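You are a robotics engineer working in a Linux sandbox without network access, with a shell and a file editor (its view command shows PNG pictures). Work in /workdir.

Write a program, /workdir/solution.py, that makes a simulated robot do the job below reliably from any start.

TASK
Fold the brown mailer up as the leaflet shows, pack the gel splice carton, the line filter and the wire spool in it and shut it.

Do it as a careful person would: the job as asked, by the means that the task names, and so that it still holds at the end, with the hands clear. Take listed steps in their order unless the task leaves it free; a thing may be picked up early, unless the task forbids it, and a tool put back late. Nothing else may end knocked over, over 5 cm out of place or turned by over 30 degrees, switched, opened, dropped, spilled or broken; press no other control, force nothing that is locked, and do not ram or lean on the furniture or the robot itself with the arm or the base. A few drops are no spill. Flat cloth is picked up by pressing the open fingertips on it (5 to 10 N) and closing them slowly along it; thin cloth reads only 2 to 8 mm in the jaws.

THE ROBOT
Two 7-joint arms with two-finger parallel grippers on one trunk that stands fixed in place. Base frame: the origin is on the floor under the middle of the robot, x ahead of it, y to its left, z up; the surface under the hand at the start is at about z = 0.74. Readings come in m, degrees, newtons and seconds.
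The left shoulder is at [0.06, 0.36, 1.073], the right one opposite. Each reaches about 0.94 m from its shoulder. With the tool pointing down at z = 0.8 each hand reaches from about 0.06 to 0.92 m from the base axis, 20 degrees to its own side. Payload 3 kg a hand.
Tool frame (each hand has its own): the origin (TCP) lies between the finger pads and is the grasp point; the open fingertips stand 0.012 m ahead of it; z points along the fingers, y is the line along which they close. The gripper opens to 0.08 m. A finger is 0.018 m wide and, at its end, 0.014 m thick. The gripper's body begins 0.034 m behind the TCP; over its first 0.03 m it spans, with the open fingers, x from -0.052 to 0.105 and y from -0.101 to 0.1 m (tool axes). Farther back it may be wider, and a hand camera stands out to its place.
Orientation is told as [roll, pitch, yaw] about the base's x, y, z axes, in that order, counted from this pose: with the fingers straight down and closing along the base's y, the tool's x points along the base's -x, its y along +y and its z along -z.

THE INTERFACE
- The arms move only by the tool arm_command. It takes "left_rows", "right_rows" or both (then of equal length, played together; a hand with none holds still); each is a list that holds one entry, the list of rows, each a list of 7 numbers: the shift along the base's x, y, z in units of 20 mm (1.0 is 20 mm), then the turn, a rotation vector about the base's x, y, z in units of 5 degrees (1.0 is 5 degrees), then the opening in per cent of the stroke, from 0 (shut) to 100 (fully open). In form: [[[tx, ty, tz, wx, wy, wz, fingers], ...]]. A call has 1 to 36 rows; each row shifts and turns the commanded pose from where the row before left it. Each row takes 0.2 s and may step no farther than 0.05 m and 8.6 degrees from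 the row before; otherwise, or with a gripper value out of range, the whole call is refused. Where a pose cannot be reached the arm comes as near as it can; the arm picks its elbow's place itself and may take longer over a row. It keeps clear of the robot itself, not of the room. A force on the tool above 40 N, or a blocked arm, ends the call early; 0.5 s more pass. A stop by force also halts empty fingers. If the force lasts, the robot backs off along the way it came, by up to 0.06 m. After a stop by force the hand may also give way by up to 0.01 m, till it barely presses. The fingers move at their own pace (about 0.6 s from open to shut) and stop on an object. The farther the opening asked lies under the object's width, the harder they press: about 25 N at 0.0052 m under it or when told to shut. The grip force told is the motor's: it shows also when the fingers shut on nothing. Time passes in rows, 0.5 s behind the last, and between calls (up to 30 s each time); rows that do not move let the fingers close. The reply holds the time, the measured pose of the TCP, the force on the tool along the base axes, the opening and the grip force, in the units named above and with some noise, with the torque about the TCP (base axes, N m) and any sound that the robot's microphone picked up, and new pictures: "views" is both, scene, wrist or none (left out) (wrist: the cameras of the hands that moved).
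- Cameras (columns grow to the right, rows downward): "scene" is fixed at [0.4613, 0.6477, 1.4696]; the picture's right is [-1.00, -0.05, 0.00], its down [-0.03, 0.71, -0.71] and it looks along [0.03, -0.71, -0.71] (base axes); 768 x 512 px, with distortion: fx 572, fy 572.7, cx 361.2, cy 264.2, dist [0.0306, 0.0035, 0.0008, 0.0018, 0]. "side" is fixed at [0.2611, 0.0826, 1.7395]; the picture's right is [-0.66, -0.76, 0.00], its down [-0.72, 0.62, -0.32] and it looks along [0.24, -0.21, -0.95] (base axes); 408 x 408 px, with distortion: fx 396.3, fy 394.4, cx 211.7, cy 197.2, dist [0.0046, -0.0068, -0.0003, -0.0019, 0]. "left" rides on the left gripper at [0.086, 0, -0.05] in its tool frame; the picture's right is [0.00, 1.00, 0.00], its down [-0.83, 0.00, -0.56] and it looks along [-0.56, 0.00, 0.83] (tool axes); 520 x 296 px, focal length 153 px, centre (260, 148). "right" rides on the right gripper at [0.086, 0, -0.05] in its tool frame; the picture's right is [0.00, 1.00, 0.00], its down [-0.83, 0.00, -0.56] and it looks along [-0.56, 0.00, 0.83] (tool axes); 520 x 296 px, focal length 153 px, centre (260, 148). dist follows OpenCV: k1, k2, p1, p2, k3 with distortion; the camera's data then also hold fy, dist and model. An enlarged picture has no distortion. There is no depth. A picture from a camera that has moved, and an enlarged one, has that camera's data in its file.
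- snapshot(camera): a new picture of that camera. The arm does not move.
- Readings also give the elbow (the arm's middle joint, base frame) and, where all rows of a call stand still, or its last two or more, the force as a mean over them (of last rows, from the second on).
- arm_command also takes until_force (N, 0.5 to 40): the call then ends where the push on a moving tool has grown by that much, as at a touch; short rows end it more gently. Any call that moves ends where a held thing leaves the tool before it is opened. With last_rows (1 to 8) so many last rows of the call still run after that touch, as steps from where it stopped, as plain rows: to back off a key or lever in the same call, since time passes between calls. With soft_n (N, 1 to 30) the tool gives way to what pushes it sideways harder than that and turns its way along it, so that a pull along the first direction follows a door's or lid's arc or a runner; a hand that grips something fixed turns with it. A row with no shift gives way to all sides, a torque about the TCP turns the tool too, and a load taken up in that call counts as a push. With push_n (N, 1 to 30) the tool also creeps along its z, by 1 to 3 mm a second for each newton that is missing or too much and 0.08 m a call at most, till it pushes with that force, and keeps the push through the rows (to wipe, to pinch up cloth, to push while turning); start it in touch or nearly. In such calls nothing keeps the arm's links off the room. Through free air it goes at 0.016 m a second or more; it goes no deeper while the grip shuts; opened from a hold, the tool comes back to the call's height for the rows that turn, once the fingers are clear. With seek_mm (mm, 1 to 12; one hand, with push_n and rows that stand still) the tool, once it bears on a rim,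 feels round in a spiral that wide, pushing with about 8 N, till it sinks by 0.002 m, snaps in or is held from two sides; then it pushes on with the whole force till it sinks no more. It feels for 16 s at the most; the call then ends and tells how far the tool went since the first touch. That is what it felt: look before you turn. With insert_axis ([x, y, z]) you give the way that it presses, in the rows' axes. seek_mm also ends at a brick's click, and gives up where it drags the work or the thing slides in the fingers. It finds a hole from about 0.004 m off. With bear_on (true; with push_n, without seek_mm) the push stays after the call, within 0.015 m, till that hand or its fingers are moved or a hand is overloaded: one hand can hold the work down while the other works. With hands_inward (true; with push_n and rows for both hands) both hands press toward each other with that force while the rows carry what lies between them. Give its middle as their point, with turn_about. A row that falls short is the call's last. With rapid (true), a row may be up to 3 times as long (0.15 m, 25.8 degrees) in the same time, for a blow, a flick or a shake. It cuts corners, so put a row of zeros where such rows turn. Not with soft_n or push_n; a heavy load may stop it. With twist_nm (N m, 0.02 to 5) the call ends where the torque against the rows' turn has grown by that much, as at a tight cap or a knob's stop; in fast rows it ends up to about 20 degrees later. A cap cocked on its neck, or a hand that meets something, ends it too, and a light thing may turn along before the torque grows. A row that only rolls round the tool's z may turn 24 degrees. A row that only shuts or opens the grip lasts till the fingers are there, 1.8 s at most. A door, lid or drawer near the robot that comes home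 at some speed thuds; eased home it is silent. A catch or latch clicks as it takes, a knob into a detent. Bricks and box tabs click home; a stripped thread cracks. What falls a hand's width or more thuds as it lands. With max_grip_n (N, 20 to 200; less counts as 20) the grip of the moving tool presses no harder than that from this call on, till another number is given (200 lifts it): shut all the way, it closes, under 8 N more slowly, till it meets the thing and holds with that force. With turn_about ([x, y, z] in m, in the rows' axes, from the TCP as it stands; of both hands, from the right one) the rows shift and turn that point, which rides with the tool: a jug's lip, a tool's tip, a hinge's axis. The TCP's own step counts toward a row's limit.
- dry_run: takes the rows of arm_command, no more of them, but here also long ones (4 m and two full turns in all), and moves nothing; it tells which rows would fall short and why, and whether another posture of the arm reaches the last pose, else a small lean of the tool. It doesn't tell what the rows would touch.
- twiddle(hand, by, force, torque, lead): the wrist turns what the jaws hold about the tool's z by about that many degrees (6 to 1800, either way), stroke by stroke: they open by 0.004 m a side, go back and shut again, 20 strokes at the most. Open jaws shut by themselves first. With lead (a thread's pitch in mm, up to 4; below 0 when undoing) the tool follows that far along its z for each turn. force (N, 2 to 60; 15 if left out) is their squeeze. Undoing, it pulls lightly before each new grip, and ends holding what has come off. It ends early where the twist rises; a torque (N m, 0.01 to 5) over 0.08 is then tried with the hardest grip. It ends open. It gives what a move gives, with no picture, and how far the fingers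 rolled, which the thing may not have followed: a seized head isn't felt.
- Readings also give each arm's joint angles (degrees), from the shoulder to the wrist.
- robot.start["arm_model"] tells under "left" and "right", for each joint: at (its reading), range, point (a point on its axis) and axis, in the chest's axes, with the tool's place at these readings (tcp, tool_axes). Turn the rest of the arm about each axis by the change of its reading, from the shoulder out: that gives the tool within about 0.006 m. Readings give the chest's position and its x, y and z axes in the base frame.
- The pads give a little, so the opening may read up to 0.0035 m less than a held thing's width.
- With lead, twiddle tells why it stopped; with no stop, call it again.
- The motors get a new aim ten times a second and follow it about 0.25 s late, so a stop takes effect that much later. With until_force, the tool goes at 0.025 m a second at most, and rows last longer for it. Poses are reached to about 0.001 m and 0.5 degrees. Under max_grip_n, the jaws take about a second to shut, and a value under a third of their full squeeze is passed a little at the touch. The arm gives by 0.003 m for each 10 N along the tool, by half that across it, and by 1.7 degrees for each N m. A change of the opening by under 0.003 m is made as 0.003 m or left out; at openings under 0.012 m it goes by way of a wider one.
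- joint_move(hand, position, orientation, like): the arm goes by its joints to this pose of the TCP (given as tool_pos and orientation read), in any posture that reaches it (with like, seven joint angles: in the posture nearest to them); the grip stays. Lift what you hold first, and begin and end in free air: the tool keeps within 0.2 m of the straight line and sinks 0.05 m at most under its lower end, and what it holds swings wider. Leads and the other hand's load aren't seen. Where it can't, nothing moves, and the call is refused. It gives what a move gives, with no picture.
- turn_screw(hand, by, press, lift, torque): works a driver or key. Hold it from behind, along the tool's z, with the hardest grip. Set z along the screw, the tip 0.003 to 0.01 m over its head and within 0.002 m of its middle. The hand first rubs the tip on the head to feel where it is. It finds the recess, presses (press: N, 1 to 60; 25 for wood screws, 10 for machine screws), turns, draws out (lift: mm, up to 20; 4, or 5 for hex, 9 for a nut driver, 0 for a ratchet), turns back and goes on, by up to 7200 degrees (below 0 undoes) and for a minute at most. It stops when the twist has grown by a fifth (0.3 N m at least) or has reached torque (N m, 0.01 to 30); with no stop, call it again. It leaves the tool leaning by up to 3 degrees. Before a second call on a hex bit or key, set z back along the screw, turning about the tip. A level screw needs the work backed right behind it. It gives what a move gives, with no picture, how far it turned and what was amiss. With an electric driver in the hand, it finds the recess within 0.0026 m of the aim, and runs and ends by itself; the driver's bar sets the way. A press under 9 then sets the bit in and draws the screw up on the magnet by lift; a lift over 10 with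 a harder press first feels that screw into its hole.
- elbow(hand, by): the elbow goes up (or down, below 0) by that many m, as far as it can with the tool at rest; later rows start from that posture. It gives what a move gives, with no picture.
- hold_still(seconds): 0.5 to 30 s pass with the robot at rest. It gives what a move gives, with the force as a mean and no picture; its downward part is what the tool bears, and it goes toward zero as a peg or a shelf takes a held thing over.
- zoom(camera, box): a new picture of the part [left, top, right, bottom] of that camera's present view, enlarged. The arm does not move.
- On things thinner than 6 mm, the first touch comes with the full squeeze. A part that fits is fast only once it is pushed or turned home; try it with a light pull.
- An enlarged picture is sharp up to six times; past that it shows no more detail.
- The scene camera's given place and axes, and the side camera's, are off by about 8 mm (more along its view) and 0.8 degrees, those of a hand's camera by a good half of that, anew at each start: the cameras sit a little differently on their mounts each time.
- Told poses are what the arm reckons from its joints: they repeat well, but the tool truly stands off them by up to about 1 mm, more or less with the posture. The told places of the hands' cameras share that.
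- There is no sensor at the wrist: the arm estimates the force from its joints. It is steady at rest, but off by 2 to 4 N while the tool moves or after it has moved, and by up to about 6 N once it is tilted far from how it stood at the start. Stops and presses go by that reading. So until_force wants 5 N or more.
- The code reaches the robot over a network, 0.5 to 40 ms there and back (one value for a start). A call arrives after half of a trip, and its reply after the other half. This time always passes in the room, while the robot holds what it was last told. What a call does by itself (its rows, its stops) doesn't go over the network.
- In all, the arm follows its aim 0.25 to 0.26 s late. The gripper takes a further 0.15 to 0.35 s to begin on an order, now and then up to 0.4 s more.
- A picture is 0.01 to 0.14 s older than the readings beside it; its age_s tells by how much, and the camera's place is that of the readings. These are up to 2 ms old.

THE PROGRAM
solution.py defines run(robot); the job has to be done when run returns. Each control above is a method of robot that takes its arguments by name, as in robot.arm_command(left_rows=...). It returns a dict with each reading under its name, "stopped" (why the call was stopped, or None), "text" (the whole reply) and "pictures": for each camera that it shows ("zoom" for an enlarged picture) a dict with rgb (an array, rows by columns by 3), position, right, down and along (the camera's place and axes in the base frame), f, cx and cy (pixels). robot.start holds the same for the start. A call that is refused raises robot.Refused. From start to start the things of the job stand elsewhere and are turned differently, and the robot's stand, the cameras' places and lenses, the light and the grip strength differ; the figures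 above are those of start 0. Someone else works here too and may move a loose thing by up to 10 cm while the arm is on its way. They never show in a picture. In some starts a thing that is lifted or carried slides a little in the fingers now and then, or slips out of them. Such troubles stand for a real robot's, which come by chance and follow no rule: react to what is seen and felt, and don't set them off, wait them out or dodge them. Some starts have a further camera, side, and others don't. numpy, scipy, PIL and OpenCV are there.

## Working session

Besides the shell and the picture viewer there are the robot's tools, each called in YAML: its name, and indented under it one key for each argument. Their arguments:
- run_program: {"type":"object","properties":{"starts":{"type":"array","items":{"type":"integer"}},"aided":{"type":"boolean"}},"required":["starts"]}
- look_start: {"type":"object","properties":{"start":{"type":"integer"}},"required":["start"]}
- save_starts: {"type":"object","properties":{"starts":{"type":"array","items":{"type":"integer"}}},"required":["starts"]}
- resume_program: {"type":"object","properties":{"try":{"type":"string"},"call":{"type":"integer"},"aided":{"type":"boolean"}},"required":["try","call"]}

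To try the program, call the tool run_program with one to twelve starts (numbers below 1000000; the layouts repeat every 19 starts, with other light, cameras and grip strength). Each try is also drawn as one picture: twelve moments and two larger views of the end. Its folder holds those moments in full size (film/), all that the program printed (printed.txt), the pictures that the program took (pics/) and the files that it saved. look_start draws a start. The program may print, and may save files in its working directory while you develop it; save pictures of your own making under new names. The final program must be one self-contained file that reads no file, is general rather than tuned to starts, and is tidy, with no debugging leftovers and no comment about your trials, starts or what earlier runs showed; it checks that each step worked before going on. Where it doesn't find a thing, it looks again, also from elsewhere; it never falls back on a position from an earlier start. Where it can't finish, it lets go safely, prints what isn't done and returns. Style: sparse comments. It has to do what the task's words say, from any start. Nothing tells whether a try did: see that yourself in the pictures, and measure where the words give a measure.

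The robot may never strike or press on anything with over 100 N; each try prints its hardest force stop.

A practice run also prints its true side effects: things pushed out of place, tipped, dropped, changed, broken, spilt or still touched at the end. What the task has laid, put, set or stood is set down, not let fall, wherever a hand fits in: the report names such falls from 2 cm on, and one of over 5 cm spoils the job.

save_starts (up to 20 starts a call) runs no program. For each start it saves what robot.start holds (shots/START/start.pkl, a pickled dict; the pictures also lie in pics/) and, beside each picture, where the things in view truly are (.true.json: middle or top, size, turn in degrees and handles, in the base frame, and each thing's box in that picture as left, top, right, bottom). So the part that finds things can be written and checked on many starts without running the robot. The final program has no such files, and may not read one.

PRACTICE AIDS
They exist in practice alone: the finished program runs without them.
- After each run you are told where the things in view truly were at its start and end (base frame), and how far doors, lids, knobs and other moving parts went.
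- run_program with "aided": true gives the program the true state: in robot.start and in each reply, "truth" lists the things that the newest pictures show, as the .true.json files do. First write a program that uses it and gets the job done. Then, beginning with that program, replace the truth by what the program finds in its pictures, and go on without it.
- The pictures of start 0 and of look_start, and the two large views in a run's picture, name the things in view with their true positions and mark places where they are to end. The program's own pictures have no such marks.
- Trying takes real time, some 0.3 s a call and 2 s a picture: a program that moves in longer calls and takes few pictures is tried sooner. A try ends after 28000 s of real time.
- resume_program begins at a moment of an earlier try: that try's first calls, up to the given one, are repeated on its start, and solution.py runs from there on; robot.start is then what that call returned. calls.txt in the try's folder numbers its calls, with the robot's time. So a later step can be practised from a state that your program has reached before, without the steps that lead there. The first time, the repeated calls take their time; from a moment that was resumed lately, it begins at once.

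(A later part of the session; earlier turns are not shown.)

```bash
cd /workdir; cat src/a_core.py src/d_place.py
```

```text
"""Folds the brown mailer, packs the three parts and shuts it.

Lengths are mm and angles degrees. The mailer's frame has its origin on the table under the
middle of the base, y toward the lid, x to the right and z up.
"""
from collections import namedtuple
from contextlib import suppress

import cv2
import numpy as np
from scipy.optimize import least_squares
from scipy.spatial.transform import Rotation

X, Y, Z = np.eye(3)
DOWN = np.diag([-1.0, 1.0, -1.0])
HANDS = ('left', 'right')
SIDE = {'left': -1, 'right': 1}
OTHER = {'left': 'right', 'right': 'left'}
TABLE = 740.0
ELBOW_UP = [8, -28, 6, 160, 4, 47, -35]
SCOOPING = [-30, -41, 105, 153, 62, 32, 18]

Pose = namedtuple('Pose', 'p R gap', defaults=(None, None, None))
STILL = Pose()


class Trouble(Exception):
    """A step did not work."""


def sin(a):
    return np.sin(np.radians(a))


def cos(a):
    return np.cos(np.radians(a))


def unit(v):
    return np.asarray(v, float) / np.linalg.norm(v)


def turn(rotvec):
    return Rotation.from_rotvec(np.radians(rotvec)).as_matrix()


def rotvec(R):
    return Rotation.from_matrix(R).as_rotvec(degrees=True)


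def wrap(a, period=360):
    return (a + period / 2) % period - period / 2


def steps(a, b, step):
    """Values from a (left out) to b, at most step apart."""
    return np.linspace(a, b, max(1, int(np.ceil(abs(b - a) / step))) + 1)[1:]


def blend(a, b, angle):
    return a * cos(angle) + b * sin(angle)


class Frame:
    """A frame on the table; a mirrored one lets the left hand do what is written for the right."""

    def __init__(self, origin, axes):
        self.origin, self.axes = np.asarray(origin, float), axes

    @classmethod
    def on_table(cls, x, y, yaw):
        return cls((x, y, TABLE), turn(yaw * Z))

    @property
    def yaw(self):
        return np.degrees(np.arctan2(self.axes[1, 0], self.axes[0, 0]))

    def side(self, hand):
        return Frame(self.origin, self.axes * [SIDE[hand], 1, 1])

    def turned(self, pivot, by):
        R = turn(by)
        return Frame(self.point(pivot - R @ pivot), self.axes @ R)

    def point(self, p):
        return self.origin + np.asarray(p, float) @ self.axes.T

    def local(self, p):
        return (np.asarray(p, float) - self.origin) @ self.axes

    def pose(self, tcp, up, camera, gap=None):
        """up points from the fingertips to the wrist, camera toward the hand camera's side."""
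        z = -unit(self.axes @ up)
        x = self.axes @ camera
        x = unit(x - z * (x @ z))
        return Pose(self.point(tcp), np.c_[x, np.cross(z, x), z], gap)

    def tips(self, at, up, camera, gap=None):
        return self.pose(np.asarray(at, float) + 12 * unit(up), up, camera, gap)


def backed(pose, by, gap=None):
    """The pose drawn back along the fingers."""
    return Pose(pose.p - by * pose.R[:, 2], pose.R, pose.gap if gap is None else gap)


def shifted(pose, by, gap=None):
    return Pose(pose.p + by, pose.R, pose.gap if gap is None else gap)


class Arms:
    MID_YAW = {'left': -63, 'right': 55}
    SHOULDER = {'left': np.array([60, 360, 1073]), 'right': np.array([60, -360, 1073])}

    def __init__(self, robot):
        self.robot, self.last = robot, robot.start
        self.aim = {h: self.measured(h)._replace(gap=min(80, self.width(h))) for h in HANDS}
        self.clicks = 0
        self.unsure = set()

    def measured(self, hand):
        R = Rotation.from_euler('xyz', self.last[hand + '_orientation'], degrees=True).as_matrix()
        return Pose(1000 * np.array(self.last[hand + '_tool_pos']), R @ DOWN)

    def width(self, hand):
        return 1000 * self.last[hand + '_width']

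    def force(self, hand):
        return np.array(self.last[hand + '_contact_force'])

    def holds(self, hand):
        return self.width(hand) > self.aim[hand].gap + 1.5

    def note(self, reply):
        self.last = reply
        self.clicks += 'click' in reply['text']

    def resync(self, hand):
        """After a stop or a press the aim is where the tool stands, less the arm's give."""
        p, R, _ = self.measured(hand)
        f, z = self.force(hand), R[:, 2]
        self.aim[hand] = Pose(p - 0.15 * (f + z * (z @ f)), R, self.aim[hand].gap)
        self.unsure.add(hand)

    def plan(self, paths, step, swing):
        """Rows that take each hand through its poses, the hands keeping time with each other."""
        aim = dict(self.aim)
        rows = {h: [] for h in paths}
        for i in range(max(map(len, paths.values()))):
            legs = {}
            for h, path in paths.items():
                goal = path[i] if i < len(path) else STILL
                goal = Pose(*(old if new is None else new for old, new in zip(aim[h], goal)))
                legs[h] = goal.p - aim[h].p, rotvec(goal.R @ aim[h].R.T), np.clip(goal.gap / 0.8, 0, 100)
                aim[h] = goal
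            size = max(max(np.linalg.norm(d) / step, np.linalg.norm(r) / swing) for d, r, _ in legs.values())
            n = max(1, int(np.ceil(size - 1e-6)))
            for h, (d, r, gap) in legs.items():
                rows[h] += [[float(v) for v in (*d / n / 20, *r / n / 5, gap)]] * n
        return rows, aim

    def move(self, paths, step=40, swing=8, **options):
        """Plays the paths; tells whether they ran to their end."""
        rows, self.aim = self.plan(paths, step, swing)
        count = len(rows[next(iter(rows))])
        for i in range(0, count, 36):
            self.note(self.robot.arm_command(**{h + '_rows': [r[i:i + 36]] for h, r in rows.items()}, **options))
            short, stopped = 'out of reach' in self.last['text'], self.last['stopped']
            if short or stopped or 'push_n' in options:
                for h in rows:
                    self.resync(h)
                if short:
                    raise Trouble('a pose is out of reach')
                if stopped and ('limit' in stopped or 'block' in stopped):
                    raise Trouble('a hand ran into something')
                return not stopped
        return True

    def go(self, hand, *path, **options):
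        return self.move({hand: path}, **options)

    def insist(self, hand, *path, **options):
        """Like go, for moves in which the fingers may lose touch with what they squeeze."""
        for _ in range(6):
            if self.go(hand, *path, **options):
                return
            if 'held thing' not in self.last['stopped']:
                break
        raise Trouble('the %s hand is held up' % hand)

    def grip(self, hand, gap):
        self.go(hand, Pose(gap=gap), STILL, STILL)

    def press(self, hand, force):
        """Lowers the hand onto what lies just under it and keeps bearing on that."""
        if self.go(hand, shifted(self.aim[hand], -14 * Z), step=1.5, until_force=6):
            raise Trouble('nothing was felt under the %s hand' % hand)
        self.lean_on(hand, force)

    def lean_on(self, hand, force, rows=8, gap=None):
        """Pushes straight down, and goes on doing so till the hand is moved."""
        self.insist(hand, *[Pose(gap=gap)] * rows, push_n=force, bear_on=True, insert_axis=[0, 0, -1])

    def bear_down(self, hand, force):
        for _ in range(8):
            missing = force - self.force(hand)[2]
            if missing < 2:
                break
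            self.go(hand, shifted(self.aim[hand], -min(2, 0.2 * missing) * Z), STILL, STILL)

    def wait(self, seconds):
        self.note(self.robot.hold_still(seconds=seconds))

    def yaw_and_lean(self, hand, R):
        up = -R[:, 2]
        axis = np.cross(Z, up)
        lean = axis / max(np.linalg.norm(axis), 1e-9) * np.degrees(np.arccos(np.clip(up[2], -1, 1)))
        flat = turn(-lean) @ R @ DOWN
        yaw = np.degrees(np.arctan2(flat[1, 0], flat[0, 0]))
        return self.MID_YAW[hand] + wrap(yaw - self.MID_YAW[hand]), lean

    def reach(self, hand, pose):
        return np.linalg.norm(pose.p - 207 * pose.R[:, 2] - self.SHOULDER[hand], axis=-1)

    def strained(self, hand, pose, room=0):
        """Whether the wrist would lie too near to the shoulder, or too far from it."""
        return abs(self.reach(hand, pose) - 552) > 230 - room

    def eased(self, hand, pose):
        away = unit(np.cross(Z, pose.p - self.SHOULDER[hand])) * np.sign(552 - self.reach(hand, pose))
        for _ in range(20):
            if self.strained(hand, pose, 6):
                pose = pose._replace(R=turn(2 * away) @ pose.R)
        return pose

    def arc(self, hand, start, goal):
        """A straight way along which the wrist turns the way round that its joints allow."""
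        (a, u), (b, v) = self.yaw_and_lean(hand, start.R), self.yaw_and_lean(hand, goal.R)
        shares = steps(0, 1, 1 / max(1, abs(b - a) / 23, np.linalg.norm(v - u) / 23, np.linalg.norm(goal.p - start.p) / 140))
        return [self.eased(hand, Pose(start.p + t * (goal.p - start.p), turn(u + t * (v - u)) @ turn((a + t * (b - a)) * Z) @ DOWN, goal.gap))
                for t in shares]

    def drift(self, hand):
        off = np.subtract(self.last[hand + '_joint angles'], ELBOW_UP)
        return abs(off[2] - off[0]) / 2

    def set_posture(self, hand, pose, like=ELBOW_UP):
        """Goes to the pose by the joints: left to drift, the elbow would bring later moves up against their ends."""
        angles = Rotation.from_matrix(pose.R @ DOWN).as_euler('xyz', degrees=True)
        with suppress(self.robot.Refused):
            self.note(self.robot.joint_move(hand=hand, position=(pose.p / 1000).tolist(), orientation=angles.tolist(), like=like))
            self.unsure.add(hand)

    def travel(self, goals):
        """Moves through free air; goals holds a list of poses for each hand."""
        unsure = self.unsure & set(goals)
        if unsure:
            self.wait(0.5)
            self.aim.update({h: self.measured(h)._replace(gap=self.aim[h].gap) for h in unsure})
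            self.unsure -= unsure
        paths = {}
        for h, poses in goals.items():
            paths[h] = [q for a, b in zip([self.aim[h], *poses], poses) for q in self.arc(h, a, b)]
        self.move(paths, step=48, swing=8.4)


Push = namedtuple('Push', 'hand finger poses')
Grasp = namedtuple('Grasp', 'pose square possible')
Hold = namedtuple('Hold', 'hand p R square')
LEAFLET = 475
STAND = 190
SCOOP_DEPTH = 101


def flat(points):
    return points[..., 0] + 1j * points[..., 1]


def spatial(points, z=0):
    return np.stack(np.broadcast_arrays(points.real, points.imag, z), -1)


BLANK_POINTS = np.concatenate([flat(along_outline(p.outline, 20)[0]) for p in PANELS.values()])
BLANK_HULL = flat(cv2.convexHull(np.vstack([p.outline for p in PANELS.values()]).astype(np.float32))[:, 0])


class Pusher:
    """Plans fingertip pushes on the flat blank's edges.

    Points are complex numbers in the table's frame, and a pose is the blank's origin and its turn (radians).
    """
    CENTRE, SPREAD = 54j, 142
    EDGES = [(200 - 46.5j, 1j), (200 + 46.5j, -1j), (226.5 - 25j, -1), (226.5 + 25j, -1), (131.8 - 80j, -1), (131.8 + 82j, -1),
             (62 - 117.7j, 1j), (30 - 117.7j, 1j), (72 + 242j, -1), (30 + 278.4j, -1j), (278.4j, -1j)]

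    def __init__(self, table, arms, goal):
        self.table, self.arms, self.goal = table, arms, goal

    def near(self, origin, angle):
        miss = origin - self.goal
        return abs(miss.real) < 40 and abs(miss.imag) < 22 and abs(angle) < np.radians(10)

    def cost(self, origin, angle):
        miss = origin + self.CENTRE * (np.exp(1j * angle) - 1) - self.goal
        return np.sqrt((miss.real / 3) ** 2 + miss.imag ** 2 + (self.SPREAD * wrap(angle, 2 * np.pi)) ** 2)

    def overstep(self, origin, angle):
        hull = origin[:, None] + np.exp(1j * angle)[:, None] * BLANK_HULL
        near = max(-80, STAND - self.table.frame.origin[0])
        out = [near - hull.imag, hull.imag - LEAFLET + 10, self.table.left - 40 - hull.real, hull.real - self.table.right - 30]
        drift = abs((origin + self.CENTRE * np.exp(1j * angle) - self.goal).real) - 45
        return np.max(out, (0, 2)).clip(0) + drift.clip(0)

    def options(self, origin, angle):
        """A steady push turns the blank about a fixed point, set by the lever about its centre of friction."""
        travel = np.r_[-9, 0:20:2, 20:250:10]
        for point, normal in self.EDGES + [(-np.conj(p), -np.conj(n)) for p, n in self.EDGES]:
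            for slant in (-0.2, 0, 0.2):
                lever, force = point - self.CENTRE, normal * np.exp(1j * slant)
                spin = (np.conj(lever) * force).imag / self.SPREAD ** 2 + 1e-9
                pivot = self.CENTRE + 1j * force / spin
                turned = spin * travel.clip(0) / abs(force + 1j * spin * lever)
                heading = np.exp(1j * (angle + turned))
                origins = origin + np.exp(1j * angle) * pivot - heading * pivot
                inward = heading * normal
                finger = origins + heading * point - inward * (14 * abs(inward.real) + 9 * abs(inward.imag) - travel.clip(None, 0))
                yield finger, origins, angle + turned

    def best(self, origin, angle):
        choices = []
        for finger, origins, angles in self.options(origin, angle):
            hand = 'right' if finger[0].real > origin.real else 'left'
            tcp = self.table.frame.point(spatial(finger, 13))
            barred = self.arms.strained(hand, Pose(tcp, DOWN), 18) | (tcp[:, 0] < STAND + 15) | (finger.imag > LEAFLET - 30)
            barred |= SIDE[hand] * (finger - origins).real < -110
            over = self.overstep(origins, angles)
            cost = self.cost(origins, angles) + 4 * (np.maximum.accumulate(over) - over[0]) + 1e6 * barred.cumsum()
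            n = 3 + cost[2:].argmin()
            choices.append((cost[n - 1], Push(hand, finger[:n], list(zip(origins[:n], wrap(angles[:n], 2 * np.pi))))))
        return min(choices, key=lambda c: c[0])[1]

    def plan(self, origin, angle):
        pushes = []
        while not self.near(origin, angle) and len(pushes) < 14:
            pushes.append(self.best(origin, angle))
            origin, angle = pushes[-1].poses[-1]
        return pushes


def gripper_blocks(gap):
    """Boxes in the tool's frame that hold the fingers, the body, the camera and the wrist."""
    half = gap / 2
    blocks = [((-21, 21), (-100, 100), (-64, -34)), ((-52, 32), (-100, 100), (-110, -42)), ((0, 102), (-16, 16), (-110, -35)),
              ((-55, 55), (-55, 55), (-300, -100))]
    for s in (-1, 1):
        blocks += [((-9, 9), sorted((s * half, s * (half + 14))), (-8, 12)), ((-11, 11), sorted((s * half, s * (half + 26))), (-34, -8))]
    return np.array(blocks, float)


def clearance(pose, obstacles):
    blocks, points = gripper_blocks(pose.gap), Frame(pose.p, pose.R).local(obstacles)[:, None]
    out = np.maximum(blocks[..., 0] - points, points - blocks[..., 1])
    return (np.linalg.norm(out.clip(0), axis=2) + out.max(2).clip(None, 0)).min()


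class Placer(Looker):
    """Brings the blank to the table's edge and handles the parts."""

    def side_of(self, point):
        return 'right' if self.table.frame.local(point)[0] > self.goal.real else 'left'

    def obstacles(self, but):
        points = [self.table.frame.point([(x, LEAFLET + z / 2, z) for x in range(-240, 280, 10) for z in range(0, 240, 20)])]
        points += [place.point(top_outline(part, grow)) for part, place in self.places.items() if part is not but for grow in (0, -10)]
        for name, frame in panel_frames(self.box, self.folds).items():
            outline = frame.point(at_height(along_outline(PANELS[name].outline, 8)[0], 1.5))
            points.append(outline[outline[:, 2] > TABLE + 8])
        return np.vstack(points)

    def grasp_on(self, part, place, hand):
        """The best grasp, and whether it is square: upright, across the part's width and not beyond its middle."""
        obstacles, choices = self.obstacles(part), []
        for angle in range(0, 360, 30 if part is SPOOL else 90):
            yaw = wrap(place.yaw + angle)
            across = part is SPOOL or angle % 180 == 0
            gap = min(80, (part.width if across else part.length) + 16)
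            for shift in (-6, 0, -13, 7, 14) if across and part is not SPOOL else (0,):
                for lean in (0, -12, 12, -24, 24, -36) if abs(yaw - 45 * SIDE[hand]) <= 110 else ():
                    frame = Frame.on_table(*place.origin[:2], yaw)
                    pose = frame.tips((shift, 0, 8.5), blend(Z, -X, lean), -X, gap)
                    flaws = 3 * (not across) + abs(lean) / 6 + abs(shift + 6) / 14 + abs(yaw - 40 * SIDE[hand]) / 200
                    score = min(clearance(pose, obstacles), 5) * 3 - flaws - 100 * self.arms.strained(hand, shifted(pose, 15 * Z))
                    choices.append((score, pose, across and not lean and shift <= 0))
        score, pose, square = max(choices, key=lambda c: c[0])
        return Grasp(pose, square, score > -25)

    def take(self, part):
        """Looks at the part from close by, grips it and makes sure that it is held."""
        arms = self.arms
        for _ in range(6):
            place = self.places[part]
            hand = self.side_of(place.origin)
            hover = self.grasp_on(part, place, hand).pose
            self.use(hand)
            self.over(hand, shifted(hover, 115 * Z))
            if not self.spot(part, [self.view(hand)], place.origin):
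                self.seek(part)
                continue
            place = self.places[part]
            grasp, square, possible = self.grasp_on(part, place, hand)
            if not possible or np.linalg.norm(grasp.p - hover.p) > 25 or np.linalg.norm(rotvec(grasp.R @ hover.R.T)) > 40:
                continue
            arms.travel({hand: [shifted(grasp, 60 * Z), shifted(grasp, 28 * Z)]})
            if arms.go(hand, grasp, step=4, until_force=10):
                width = part.width if grasp.gap < part.width + 17 else part.length
                arms.grip(hand, width - 6)
                if abs(arms.width(hand) - width + 1.3) < 2.8:
                    return Hold(hand, place.local(grasp.p), place.axes.T @ grasp.R, square)
                arms.grip(hand, grasp.gap)
            arms.go(hand, shifted(arms.aim[hand], 25 * Z), step=15)
        raise Trouble('the %s cannot be gripped' % part.name)

    def holding(self, hold, place, lift=0):
        """The hand's pose with the held part at that place."""
        return Pose(place.point(hold.p + lift * Z), place.axes @ hold.R)

    def bare_place(self, part, hold, busy):
        """A place clear of the busy points where the held part can be set down and taken squarely."""
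        arms, frame, hand = self.arms, self.table.frame, hold.hand
        spots = flat(corners(np.arange(self.table.left + 20, self.table.right - 42, 10), np.arange(50, LEAFLET - 45, 10)))
        room = abs(spots[:, None] - busy).min(1)
        for other, place in self.places.items():
            if other is not part:
                room = np.minimum(room, abs(spots - flat(frame.local(place.origin))) - 25)
        score = room.clip(None, 100) - 0.04 * abs(spots - flat(frame.local(self.places[part].origin)))
        obstacles = self.obstacles(part)
        yaw = min(frame.yaw + np.arange(90, 450, 30 if part is SPOOL else 180),
                  key=lambda yaw: abs(arms.yaw_and_lean(hand, turn(yaw * Z) @ hold.R)[0] - 10 * SIDE[hand]))
        for spot in spots[np.argsort(-score)]:
            place = Frame.on_table(*frame.point(spatial(spot))[:2], yaw)
            down = self.holding(hold, place)._replace(gap=arms.aim[hand].gap + 20)
            if not any(arms.strained(hand, pose, 40) for pose in (down, down._replace(R=DOWN))) and clearance(down, obstacles) > 8:
                return place
        raise Trouble('there is no room for the %s' % part.name)

    def set_aside(self, part, hold, busy):
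        arms, hand = self.arms, hold.hand
        place = self.bare_place(part, hold, busy)
        arms.go(hand, shifted(arms.aim[hand], 30 * Z), step=15)
        if arms.holds(hand):
            arms.travel({hand: [self.holding(hold, place, 30)]})
        if arms.holds(hand):
            arms.go(hand, self.holding(hold, place, 14), step=15)
            arms.go(hand, self.holding(hold, place, 0.5), step=3, until_force=8)
            self.places[part] = place
        arms.grip(hand, arms.aim[hand].gap + 20)
        arms.go(hand, shifted(arms.aim[hand], 40 * Z), step=20)
        self.over(hand, shifted(arms.aim[hand], 75 * Z))
        if not self.spot(part, [self.view(hand)], self.places[part].origin):
            self.seek(part)

    def work_zone(self):
        """Where the blank and the fingertips will sweep over the table while it is folded."""
        hands = np.array([240, 265, 285, 285 + 25j, 285 - 25j, 180 + 86j, 170 + 125j, 160 - 85j])
        points = np.r_[BLANK_POINTS, hands, -hands.conj()]
        return np.concatenate([points + self.goal.real + 1j * y for y in np.linspace(SCOOP_DEPTH, self.depth, 4)])

    def place_blank(self):
        """Pushes the blank till its front wall overhangs the table's edge, first moving what lies in its way."""
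        frame, pusher, parked = self.table.frame, Pusher(self.table, self.arms, self.goal), []
        for _ in range(30):
            origin, angle = flat(frame.local(self.box.origin)), wrap(self.box.yaw - frame.yaw)
            pushes, hand = pusher.plan(origin, np.radians(angle)), self.side_of(self.box.origin)
            busy = np.concatenate([self.work_zone(), *[push.finger for push in pushes],
                                   *[o + np.exp(1j * a) * BLANK_POINTS for push in pushes for o, a in push.poses[::3]]])
            blocking = [part for part, place in self.places.items() if parked.count(part) < 2
                        and abs(flat(frame.local(place.origin)) - busy).min() < part.length / 2 + 22]
            if blocking:
                parked.append(blocking[0])
                self.set_aside(blocking[0], self.take(blocking[0]), busy)
                self.use(hand)
            elif pushes:
                hand = pushes[0].hand
                self.push(pushes[0])
            elif abs(origin.real - self.goal.real) > 12 or abs(origin.imag - self.goal.imag) > 3 or abs(angle) > 2.5:
                self.drag(hand, Frame(frame.point(spatial(self.goal)), frame.axes))
            else:
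                return
            self.locate(hand, (0, 60, 100))
        raise Trouble('the blank does not come to the table edge')

    def push(self, push):
        arms, hand = self.arms, push.hand
        way = [self.table.frame.tips(p, Z, -Y, 0) for p in spatial(push.finger, 1)]
        self.use(hand)
        arms.travel({hand: [shifted(way[0], 70 * Z), shifted(way[0], 30 * Z)]})
        arms.go(hand, shifted(way[0], 12 * Z), step=10)
        clear = arms.go(hand, shifted(way[0], 5 * Z), step=3, until_force=8) and arms.go(hand, way[0], step=1, until_force=8)
        if clear or arms.measured(hand).p[2] < way[0].p[2] + 1:
            arms.go(hand, *[shifted(pose, Z * (not clear)) for pose in way], step=5, until_force=14)
        arms.go(hand, shifted(arms.aim[hand], 30 * Z), step=15)

    def drag(self, hand, goal):
        """Slides the blank the last bit under the fingertips."""
        arms = self.arms
        start, end = (box.tips(30 * Y + 11 * Z, Z, -Y, 70) for box in (self.box, goal))
        self.use(hand)
        arms.travel({hand: [shifted(start, 70 * Z), shifted(start, 20 * Z)]})
        arms.go(hand, start, step=10)
        arms.press(hand, 10)
        end = shifted(end, (arms.aim[hand].p - end.p) * Z)
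        arms.go(hand, end, STILL, STILL, step=4, swing=2, push_n=10, insert_axis=[0, 0, -1])
        arms.go(hand, shifted(arms.aim[hand], 30 * Z), step=15)
        self.box = goal

    def set_up(self):
        views = self.survey()
        table = self.table
        self.goal = np.clip((table.left + table.right) / 2 - 35, -25, 25) + 1j * SCOOP_DEPTH
        self.depth = np.clip(440 - table.frame.origin[0], 78, 150)
        for part in PARTS:
            if not self.spot(part, views):
                self.seek(part)
```

```bash
cd /workdir; cat src/e_fold.py src/f_job.py
```

```text
def front_wall(angle):
    """Directions up along the front wall and toward its inner face."""
    return blend(-Y, Z, angle), blend(Z, Y, angle)


FRONT_HINGE = np.array([0, -51.5, 1.5])
BACK_HINGE = np.array([0, 51.5, 1.5])
SIDE_HINGE = np.array([88.3, 0, 1.5])
LID_HINGE = np.array([0, 53.0, 68.4])


class Folder(Placer):
    """The single moves of the job."""
    keeper = None  # the hand that keeps the lid upright till a side is locked

    def withdraw(self, hand, by):
        """Draws the hand back along its fingers and takes it to its own side."""
        out, rest = backed(self.arms.aim[hand], by), self.rest(hand)
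        self.arms.go(hand, out, step=25)
        self.arms.travel({hand: [Pose((out.p + rest.p) / 2 * [1, 1, 0] + rest.p * Z, out.R), rest]})
        self.retire(hand)

    def pinch(self, hand, grasp, what):
        arms = self.arms
        arms.travel({hand: [shifted(backed(grasp, 50), 60 * Z), backed(grasp, 50)]})
        arms.go(hand, grasp, step=15)
        arms.grip(hand, 0)
        if not 1.5 < arms.width(hand) < 5:
            raise Trouble('the %s is not in the fingers' % what)

    def let_go(self, hand, gap):
        self.arms.grip(hand, gap)
        self.withdraw(hand, 50)

    def raise_front_wall(self):
        """One hand pins the base; the other scoops the overhanging wall up and bends it well over."""
        hand = 'right' if self.box.origin[1] > 0 else 'left'
        arms, box, holder = self.arms, self.box.side(hand), OTHER[hand]
        hold = box.tips((-68, 22, 11), blend(Z, Y, 26), Y, 24)

        def finger(y, z, lean):
            up, camera = blend(Z, -Y, lean), blend(-Y, -Z, lean)
            return box.tips(np.array([30, y, z]) + 9 * camera, up, camera, 0)

        def behind(angle):
            along, inward = front_wall(angle)
            return finger(*(FRONT_HINGE + 57 * along - 1.5 * inward)[1:], min(30, 22 + angle / 6))

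        self.retire(holder)
        self.retire(hand)
        arms.set_posture(hand, finger(-130, 100, 10), SCOOPING)
        arms.travel({holder: [shifted(hold, 150 * Z - 100 * box.axes[:, 0]), shifted(hold, 60 * Z)], hand: [finger(-130, 100, 10)]})
        arms.move({holder: [hold], hand: [finger(-132, 20, 15)]}, step=15)
        arms.press(holder, 26)
        if not self.done('front'):
            arms.go(hand, finger(-126, -20, 18), finger(-114, -20, 18), step=8, swing=4)
            arms.go(hand, finger(-109, -20, 18), finger(-108, -8, 20), behind(20), step=4)
        arms.go(hand, *[behind(a) for a in steps(20, 130, 8)], *[behind(a) for a in steps(130, 148, 2)])
        arms.wait(10)
        arms.go(hand, *[behind(a) for a in steps(148, 70, 8)])
        arms.go(holder, backed(arms.aim[holder], 40), step=15)
        self.withdraw(hand, 40)
        self.withdraw(holder, 60)

    def on_front_wall(self, box, hand, angle, lean=30, gap=None):
        along, _ = front_wall(angle)
        return box.side(hand).pose(FRONT_HINGE + 50 * X + 58 * along, blend(along, X, lean), X, gap)

    def take_front_wall(self, hand, lean=30):
        self.pinch(hand, self.on_front_wall(self.box, hand, self.folds['front'], lean, 36), 'front wall')

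    def slide_to_work(self, hand, lean=30):
        frame = self.table.frame
        work = Frame(frame.point((self.goal.real, self.depth, 0)), frame.axes)
        self.arms.go(hand, self.on_front_wall(work, hand, self.folds['front'], lean), step=6, swing=2)
        self.box = work

    def tilted(self, hand, angle, pivot=88.3):
        """The mailer's frame with that hand's side lifted."""
        s = SIDE[hand]
        return self.box.turned(np.array([-s * pivot, 0, 0]), -s * angle * Y)

    def fold_back_ear(self, hand):
        """The holder tilts the blank so that a finger gets under the ear."""
        arms, box, holder = self.arms, self.box.side(hand), OTHER[hand]
        pivot = 88 if self.done(holder + ' back ear') else 127

        def hold(tilt):
            return self.on_front_wall(self.tilted(hand, tilt, pivot), holder, 88)

        def finger(x, z, lean, tilt=0):
            up, camera = blend(Z, X, lean), blend(X, -Z, lean)
            return box.tips(box.local(self.tilted(hand, tilt, pivot).side(hand).point((x, 86, z))) + 9 * camera, up, camera, 0)

        def behind(angle, reach, lean, tilt=0):
            return finger(85 + reach * cos(angle) + 1.5 * sin(angle), 1.5 + reach * sin(angle) - 1.5 * cos(angle), lean, tilt)

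        arms.travel({hand: [finger(150, 130, 20)]})
        arms.go(holder, hold(0), *[hold(t) for t in steps(0, 11, 3)], step=6, swing=3)
        arms.go(hand, finger(146, 20, 20, 11), finger(146, -16, 20, 11), finger(133, -16, 20, 11), step=12)
        lift = [finger(128, -8, 20, 9), finger(125, 0, 20, 7), behind(12, 39, 20, 5), behind(24, 37, 20, 2), behind(36, 36, 20)]
        arms.move({hand: lift, holder: [hold(t) for t in (9, 7, 5, 2, 0)]}, step=5)
        arms.go(hand, *[behind(a, 36, max(0, 20 - (a - 36) / 4)) for a in steps(36, 154, 8)])
        arms.wait(5)
        arms.go(hand, *[behind(a, 36, 0) for a in steps(154, 70, 12)])
        arms.go(hand, backed(arms.aim[hand], 60))

    def fold_front_ear(self, hand):
        arms, wall = self.arms, 83
        along, inward = front_wall(wall)

        def behind(angle, r=42):
            ear, face = blend(X, inward, angle), blend(-inward, X, angle)
            clear = 1.5 + 9 * abs(face @ X) + 14 * abs(face @ inward)
            return self.box.side(hand).tips(FRONT_HINGE + 85 * X + r * along + 32 * ear + clear * face, along, X, 0)

        arms.go(OTHER[hand], self.on_front_wall(self.box, OTHER[hand], wall), step=4)
        arms.travel({hand: [behind(-20, 110)]})
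        arms.go(hand, behind(-20), step=20)
        arms.go(hand, *[behind(a) for a in steps(-20, 162, 10)])
        arms.wait(5)
        arms.go(hand, *[behind(a) for a in steps(162, 70, 14)], behind(70, 110))

    def on_lid_corner(self, box, hand, wall, lid, gap=None):
        along = blend(Y, Z, wall + lid)
        corner = BACK_HINGE + 66.9 * blend(Y, Z, wall) + 89 * along + 72 * X
        return box.side(hand).pose(corner, blend(along, X, 55), X, gap)

    def raise_back_wall(self):
        """The right hand tilts the blank by its front wall; the left takes the lid's corner and stands it up."""
        arms = self.arms

        def front(tilt):
            return self.on_front_wall(self.tilted('left', tilt), 'right', 86, lean=-15)

        def lid(tilt, wall, gap=None):
            return self.on_lid_corner(self.tilted('left', tilt), 'left', wall, -max(4 * wall / 89, wall - 76), gap)

        # The tilted blank rides on its right wing, which lifts the lid as if the wall were raised a little.
        start = max(10, self.folds.get('back', 0))
        way = [(max(0, 45 - wall), wall) for wall in np.r_[start, steps(start, 99, 3.7)]]
        grasp = lid(*way[0], 80)
        arms.travel({'left': [shifted(backed(grasp, 50), 60 * Z)]})
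        arms.go('right', *[front(t) for t in steps(0, way[0][0], 4)], step=8, swing=4)
        arms.go('left', backed(grasp, 50), step=25)
        arms.go('left', grasp, step=15)
        arms.grip('left', 0)
        if arms.holds('left'):
            arms.move({'right': [front(t) for t, _ in way], 'left': [lid(*state) for state in way]}, step=12, swing=5)
        if not arms.holds('left'):
            self.let_go('left', 80)
            arms.go('right', front(0), step=4, swing=3)
            raise Trouble('the lid is not in the fingers')
        self.keeper = 'left'
        arms.lean_on('left', 24)
        self.let_go('right', 36)

    def take_lid_corner(self, hand):
        self.pinch(hand, self.on_lid_corner(self.box, hand, self.folds['back'], self.folds.get('lid', 0), 50), 'lid')

    def roll_side(self, hand):
        """Rolls the side over the ears while the other hand holds the lid's corner."""
        arms, box, holder = self.arms, self.box.side(hand), OTHER[hand]
        held, clicks = arms.aim[holder], arms.clicks

        def hold(tilt):
            lifted = self.tilted(hand, tilt)
            return Pose(lifted.point(self.box.local(held.p)), lifted.axes @ self.box.axes.T @ held.R)

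        def tips(x, z, roll, gap=0):
            return box.tips((x, -5, z), blend(Z, X, roll), -Y, gap)

        def astride(outer, inner, roll, reach, gap=None):
            """One finger bears on the inner wall, reach from its hinge; the angles are from the table."""
            hinge = SIDE_HINGE + 66.9 * blend(X, Z, outer) + 6.9 * blend(X, Z, (outer + inner) / 2)
            across, face = blend(X, -Z, roll), blend(X, Z, inner - 90)
            pad = hinge + reach * blend(X, Z, inner) + 1.5 * face + 14 * across * (across @ face > 0)
            if gap is None:
                outside = blend(X, Z, outer - 90)
                top = SIDE_HINGE + 68.4 * blend(X, Z, outer) + 1.5 * outside
                gap = max((outside @ (top - pad)) / (outside @ across), (top - pad) @ across)
            return tips(*(pad + gap / 2 * across)[::2], roll, gap)

        arms.travel({hand: [tips(262, 110, 20)]})
        if self.folds.get(hand + ' outer', 0) > 9:
            arms.go(hand, tips(258, 10, 20), step=20)
            arms.go(hand, tips(232, 10, 20), tips(228, 24, 22), tips(222, 40, 24), step=6)
        else:
            arms.go(holder, hold(3), hold(6), step=5, swing=2)
            arms.go(hand, tips(258, 14, 20), step=20)
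            arms.go(hand, tips(238, 14, 20), step=8)
            arms.move({hand: [tips(232, 26, 22), tips(226, 38, 24)], holder: [hold(3), hold(0)]}, step=5)
            arms.lean_on(holder, 18)
        arms.go(hand, tips(210, 60, 26), astride(25, 75, 30, 54, 0), step=12)
        for state in ((45, 100, 40, 54, 40), (53, 120, 45, 54, 70), (60, 140, 52, 54), (70, 160, 50, 52), (80, 178, 44, 50),
                      (86, 195, 35, 48), (88, 212, 26, 46), (90, 228, 14, 43), (90, 236, -2, 41), (90, 242, -18, 40),
                      (90, 256, -18, 35), (90, 270, -18, 31), (90, 270, -9, 31)):
            arms.insist(hand, astride(*state), STILL, STILL, step=10, swing=4, until_force=18)
        self.seat(hand, tips(84.5, 38, 0), clicks)
        self.keeper = None
        self.let_go(holder, 50)
        arms.grip(hand, 32)
        arms.go(hand, tips(84.5, 100, 0, 32), step=20)
        self.withdraw(hand, 20)

    def seat(self, hand, clamp, clicks):
        """A light squeeze on the rolled side brings its tab over the slot; the gripper's body presses it home."""
        arms = self.arms
        for _ in range(3):
            if self.keeper and arms.clicks == clicks:
                # The base creeps forward under the leaning lid, which lifts the back ear into the way.
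                arms.insist(hand, clamp._replace(gap=0), *[STILL] * 4, step=10)
                clamp = shifted(clamp, 6 * self.box.axes[:, 1])
                arms.insist(hand, clamp._replace(gap=0), step=2)
            arms.insist(hand, clamp._replace(gap=7.5), *[STILL] * 5, step=10)
            for gap in (7.5, 5):
                for force, rows, opening in ((18, 8, gap), (28, 6, gap), (12, 3, gap), (12, 5, 14)):
                    arms.lean_on(hand, force, rows, opening)
                if arms.clicks > clicks:
                    return arms.lean_on(hand, 28)
            arms.insist(hand, clamp._replace(gap=14), step=5)
        raise Trouble('the %s tab does not click' % hand)

    def put_in(self, part, hold, x, floor):
        """Carries the held part low to the mailer's side, lifts it over the wall and lowers it as far as the hand fits."""
        arms, box, hand = self.arms, self.box, hold.hand
        aside, level = SIDE[hand] * 280, max(-20, box.local(arms.aim[hand].p)[1])
        y = min(-6, -hold.p @ hold.R[:, 0])

        def tips(x, y, z):
            return box.tips((x, y, z), Z, -Y)

        arms.go(hand, shifted(arms.aim[hand], 12 * Z), shifted(arms.aim[hand], 28 * Z), step=12)
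        for way in ([tips(aside, level, 36), tips(aside, -20, 36)], [tips(aside * 0.8, -20, 90), tips(x, -20, 90)]):
            if arms.holds(hand):
                arms.travel({hand: way})
        if arms.holds(hand):
            arms.go(hand, tips(x, y, 90), step=10)
            if not arms.go(hand, tips(x, y, 52), step=5, until_force=10):
                arms.go(hand, tips(x, -20, 90), step=10)
                arms.travel({hand: [tips(aside * 0.8, -20, 90), tips(aside, -20, 36)]})
                raise Trouble('the %s does not go in' % part.name)
            arms.go(hand, tips(x, y, max(25.5, floor + 8.5)), step=4, until_force=8)
            arms.grip(hand, part.width + 7)
            arms.go(hand, tips(x, y, 60), tips(x, -20, 95), step=20)
        self.retire(hand)

    def on_tuck(self, hand, lid=0, tuck=0, gap=None):
        along = blend(Z, -Y, lid + tuck)
        at = LID_HINGE + 99.6 * blend(Z, -Y, lid) + 42 * along + 62 * X
        return self.box.side(hand).pose(at, blend(along, X, 80 if self.done(hand + ' wing') else 65), -X, gap)

    def fold_wings_and_tuck(self, hand):
        """The other hand holds the lid by the tuck flap, and bends that along with the second wing."""
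        arms, holder, tuck = self.arms, OTHER[hand], self.folds.get('tuck', 0)

        def pad(x, ahead, gap=44):
            return self.box.side(hand).tips(LID_HINGE + [x, gap / 2 - ahead, 55], blend(Z, X, 72), X, gap)

        self.pinch(holder, self.on_tuck(holder, -1, tuck, 50), 'tuck flap')
        arms.bear_down(holder, 8)
        arms.travel({hand: [shifted(pad(170, -30), 60 * Z), pad(170, -30)]})
        arms.go(hand, pad(122, -28), step=20)
        arms.go(hand, *[pad(80 + 44 * cos(a), 44 * sin(a) - 12) for a in steps(0, 90, 10)], step=10)
        arms.go(hand, pad(64, 30, 38), pad(52, 26, 30), step=8)
        arms.go(hand, pad(50, 18, 21), STILL, pad(50, 11.5, 14), STILL, STILL)
        arms.wait(5)
        if self.done(holder + ' wing'):
            arms.go(holder, *[self.on_tuck(holder, 0, t) for t in steps(tuck, 88, 6)])
            arms.wait(3)
            arms.go(holder, *[self.on_tuck(holder, 0, t) for t in steps(88, 55, 6)])
        arms.go(hand, pad(52, 26, 34), STILL, pad(80, 32), pad(130, 32), step=12)
        self.withdraw(hand, 20)
        self.let_go(holder, 50)

    def steady(self, hand):
        at = self.box.side(hand).tips((90.5, -12, 76), blend(Z, X, 42), X, 50)
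        self.arms.travel({hand: [shifted(at, 50 * Z + 30 * SIDE[hand] * self.box.axes[:, 0])]})
        self.arms.go(hand, at, step=15)
        self.arms.go(hand, shifted(at, -14 * Z), step=1.5, until_force=6)
        self.arms.bear_down(hand, 18)

    def shut_lid(self, hand):
        arms, box, hinge = self.arms, self.box.side(hand), LID_HINGE - 1.5 * Y

        def astride(lid, tuck, gap=58):
            """The front fingertip bears on the tuck flap, the rear one on the lid."""
            along = blend(Z, -Y, lid)
            front = hinge + 99.6 * along + 38 * blend(Z, -Y, lid + tuck) + 1.5 * blend(Y, Z, lid + tuck)
            root = hinge + 1.5 * blend(Y, Z, lid) - front
            rear = front + root - along * (root @ along + np.sqrt(gap ** 2 - root @ root + (root @ along) ** 2))
            return box.tips((front + rear) / 2, np.cross(X, rear - front), X, gap)

        def on_lid(lid, lean, gap=78):
            touch = hinge + 46 * blend(Z, -Y, lid) + 1.5 * blend(Y, Z, lid)
            return box.tips(touch - gap / 2 * blend(Y, -Z, lean), blend(Z, Y, lean), X, gap)

        self.steady(OTHER[hand])
        stands = self.folds.get('lid', 0)
        states = ((0, 46), (10, 55), (20, 65), (30, 75), (38, 87), (42, 102), (45, 116), (53, 120), (60, 118), (64, 111))
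        tucking = [astride(max(lid, stands - 6), tuck) for lid, tuck in states if stands < 64]
        pressing = [on_lid(*state) for state in ((67, 6, 70), (73, 10), (80, 12), (87, 12))]
        first = backed((tucking + pressing)[0], 40)
        arms.travel({hand: [shifted(first, 40 * Z), first]})
        if tucking:
            arms.go(hand, *tucking, step=5, swing=3)
        for pose in pressing:
            arms.insist(hand, pose, step=6, swing=4)
        arms.go(hand, shifted(arms.aim[hand], -12 * Z), step=1.5, until_force=8)
        arms.bear_down(hand, 12)
        arms.wait(10)
        arms.go(hand, backed(arms.aim[hand], 80), step=10)
        self.withdraw(hand, 10)
        self.withdraw(OTHER[hand], 40)


class Job(Folder):
    """The steps of the job, each checked before the next."""

    def front(self):
        for _ in range(2):
            if not self.done('front'):
                self.place_blank()
            self.raise_front_wall()
            self.expect('left', {'front': 84})
            if self.folds['front'] > 82:
                break

    def ears(self, hand):
        holder = OTHER[hand]
        self.take_front_wall(holder)
        self.slide_to_work(holder)
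        self.locate(hand)
        if self.folds.get(hand + ' back ear', 0) < 80:
            self.fold_back_ear(hand)
        if self.folds.get(hand + ' front ear', 0) < 80:
            self.fold_front_ear(hand)
        self.withdraw(hand, 20)
        self.let_go(holder, 36)
        self.expect(hand, {hand + ' back ear': 91, hand + ' front ear': 91})

    def back(self):
        if not self.keeper:
            self.use('right')
            self.take_front_wall('right', lean=-15)
            self.slide_to_work('right', lean=-15)
            self.locate('left')
            self.raise_back_wall()
            self.folds.update({'back': 89, 'lid': -12, 'right outer': 15, 'right wing': 8})
        self.locate('right')

    def side(self, hand):
        if not self.done(hand + ' inner'):
            if not self.keeper:
                self.use(OTHER[hand])
                self.take_lid_corner(OTHER[hand])
                self.locate(hand)
                self.arms.bear_down(OTHER[hand], 6)
            self.roll_side(hand)
            self.folds.update({hand + ' ' + name: 90 for name in ('front ear', 'back ear', 'outer', 'top', 'inner')}, lid=-3)
        self.locate(hand)

    def pack(self, part, x, floor):
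        hold = self.take(part)
        if not hold.square:
            self.set_aside(part, hold, flat(self.table.frame.local(self.box.point(corners((-170, 0, 170), (-60, 60), [0])))))
            hold = self.take(part)
        self.put_in(part, hold, x, floor)
        if not self.sees_inside(part, hold.hand):
            self.seek(part)
            raise Trouble('the %s is not in the mailer' % part.name)
        del self.places[part]

    def wing(self, hand):
        self.use(OTHER[hand])
        self.locate(OTHER[hand])
        made = {hand + ' wing': 96, **({'tuck': 47} if self.done(OTHER[hand] + ' wing') else {})}
        self.fold_wings_and_tuck(hand)
        self.expect(hand, made)

    def shut(self):
        self.use('right')
        self.shut_lid('left')
        self.expect('left', {'lid': 91, 'tuck': 90})

    def steps(self):
        return [('find the mailer and the parts', self.set_up), ('raise the front wall', self.front),
                ('fold in the right ears', self.ears, 'right'), ('fold in the left ears', self.ears, 'left'),
                ('raise the back wall', self.back),
                ('lock the right side', self.side, 'right'), ('lock the left side', self.side, 'left'),
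                ('pack the gel splice carton', self.pack, CARTON, 22, 3), ('pack the line filter', self.pack, FILTER, -26, 3),
                ('pack the wire spool', self.pack, SPOOL, 22, 20),
                ('fold in the right wing', self.wing, 'right'), ('fold in the left wing', self.wing, 'left'),
                ('shut the lid', self.shut)]

    def release(self, hand):
        """Sets down what the hand holds and takes the hand to its rest."""
        arms = self.arms
        if arms.holds(hand):
            if arms.width(hand) > 30:
                arms.go(hand, shifted(arms.aim[hand], (TABLE + 21 - arms.aim[hand].p[2]) * Z), step=4, until_force=8)
            arms.grip(hand, arms.width(hand) + 14)
        if arms.aim[hand].p[2] < TABLE + 230:
            with suppress(Trouble):
                arms.go(hand, backed(arms.aim[hand], 60), step=20)
        try:
            self.retire(hand)
        except Trouble:
            arms.set_posture(hand, self.rest(hand))

    def recover(self):
        free = [hand for hand in HANDS if hand != self.keeper]
        for hand in free:
            self.release(hand)
        if self.places:
            self.locate(free[-1])

    def attempt(self, name, step, *args):
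        """Does the step, if need be after letting go and looking afresh; tells whether it worked."""
        for again in (False, True, True, True):
            try:
                if again:
                    self.recover()
                step(*args)
                return True
            except (Trouble, self.robot.Refused) as trouble:
                print('%s: %s' % (name, trouble))
        return False

    def clear_off(self):
        for hand in sorted(HANDS, key=lambda hand: hand == self.keeper):
            try:
                self.release(hand)
            except (Trouble, self.robot.Refused) as trouble:
                print('clear the %s hand: %s' % (hand, trouble))


def run(robot):
    job = Job(robot)
    todo = job.steps()
    while todo and job.attempt(*todo[0]):
        todo.pop(0)
    job.clear_off()
    print('Not done: ' + ', '.join(step[0] for step in todo) if todo else 'The mailer is folded, packed and shut.')
```

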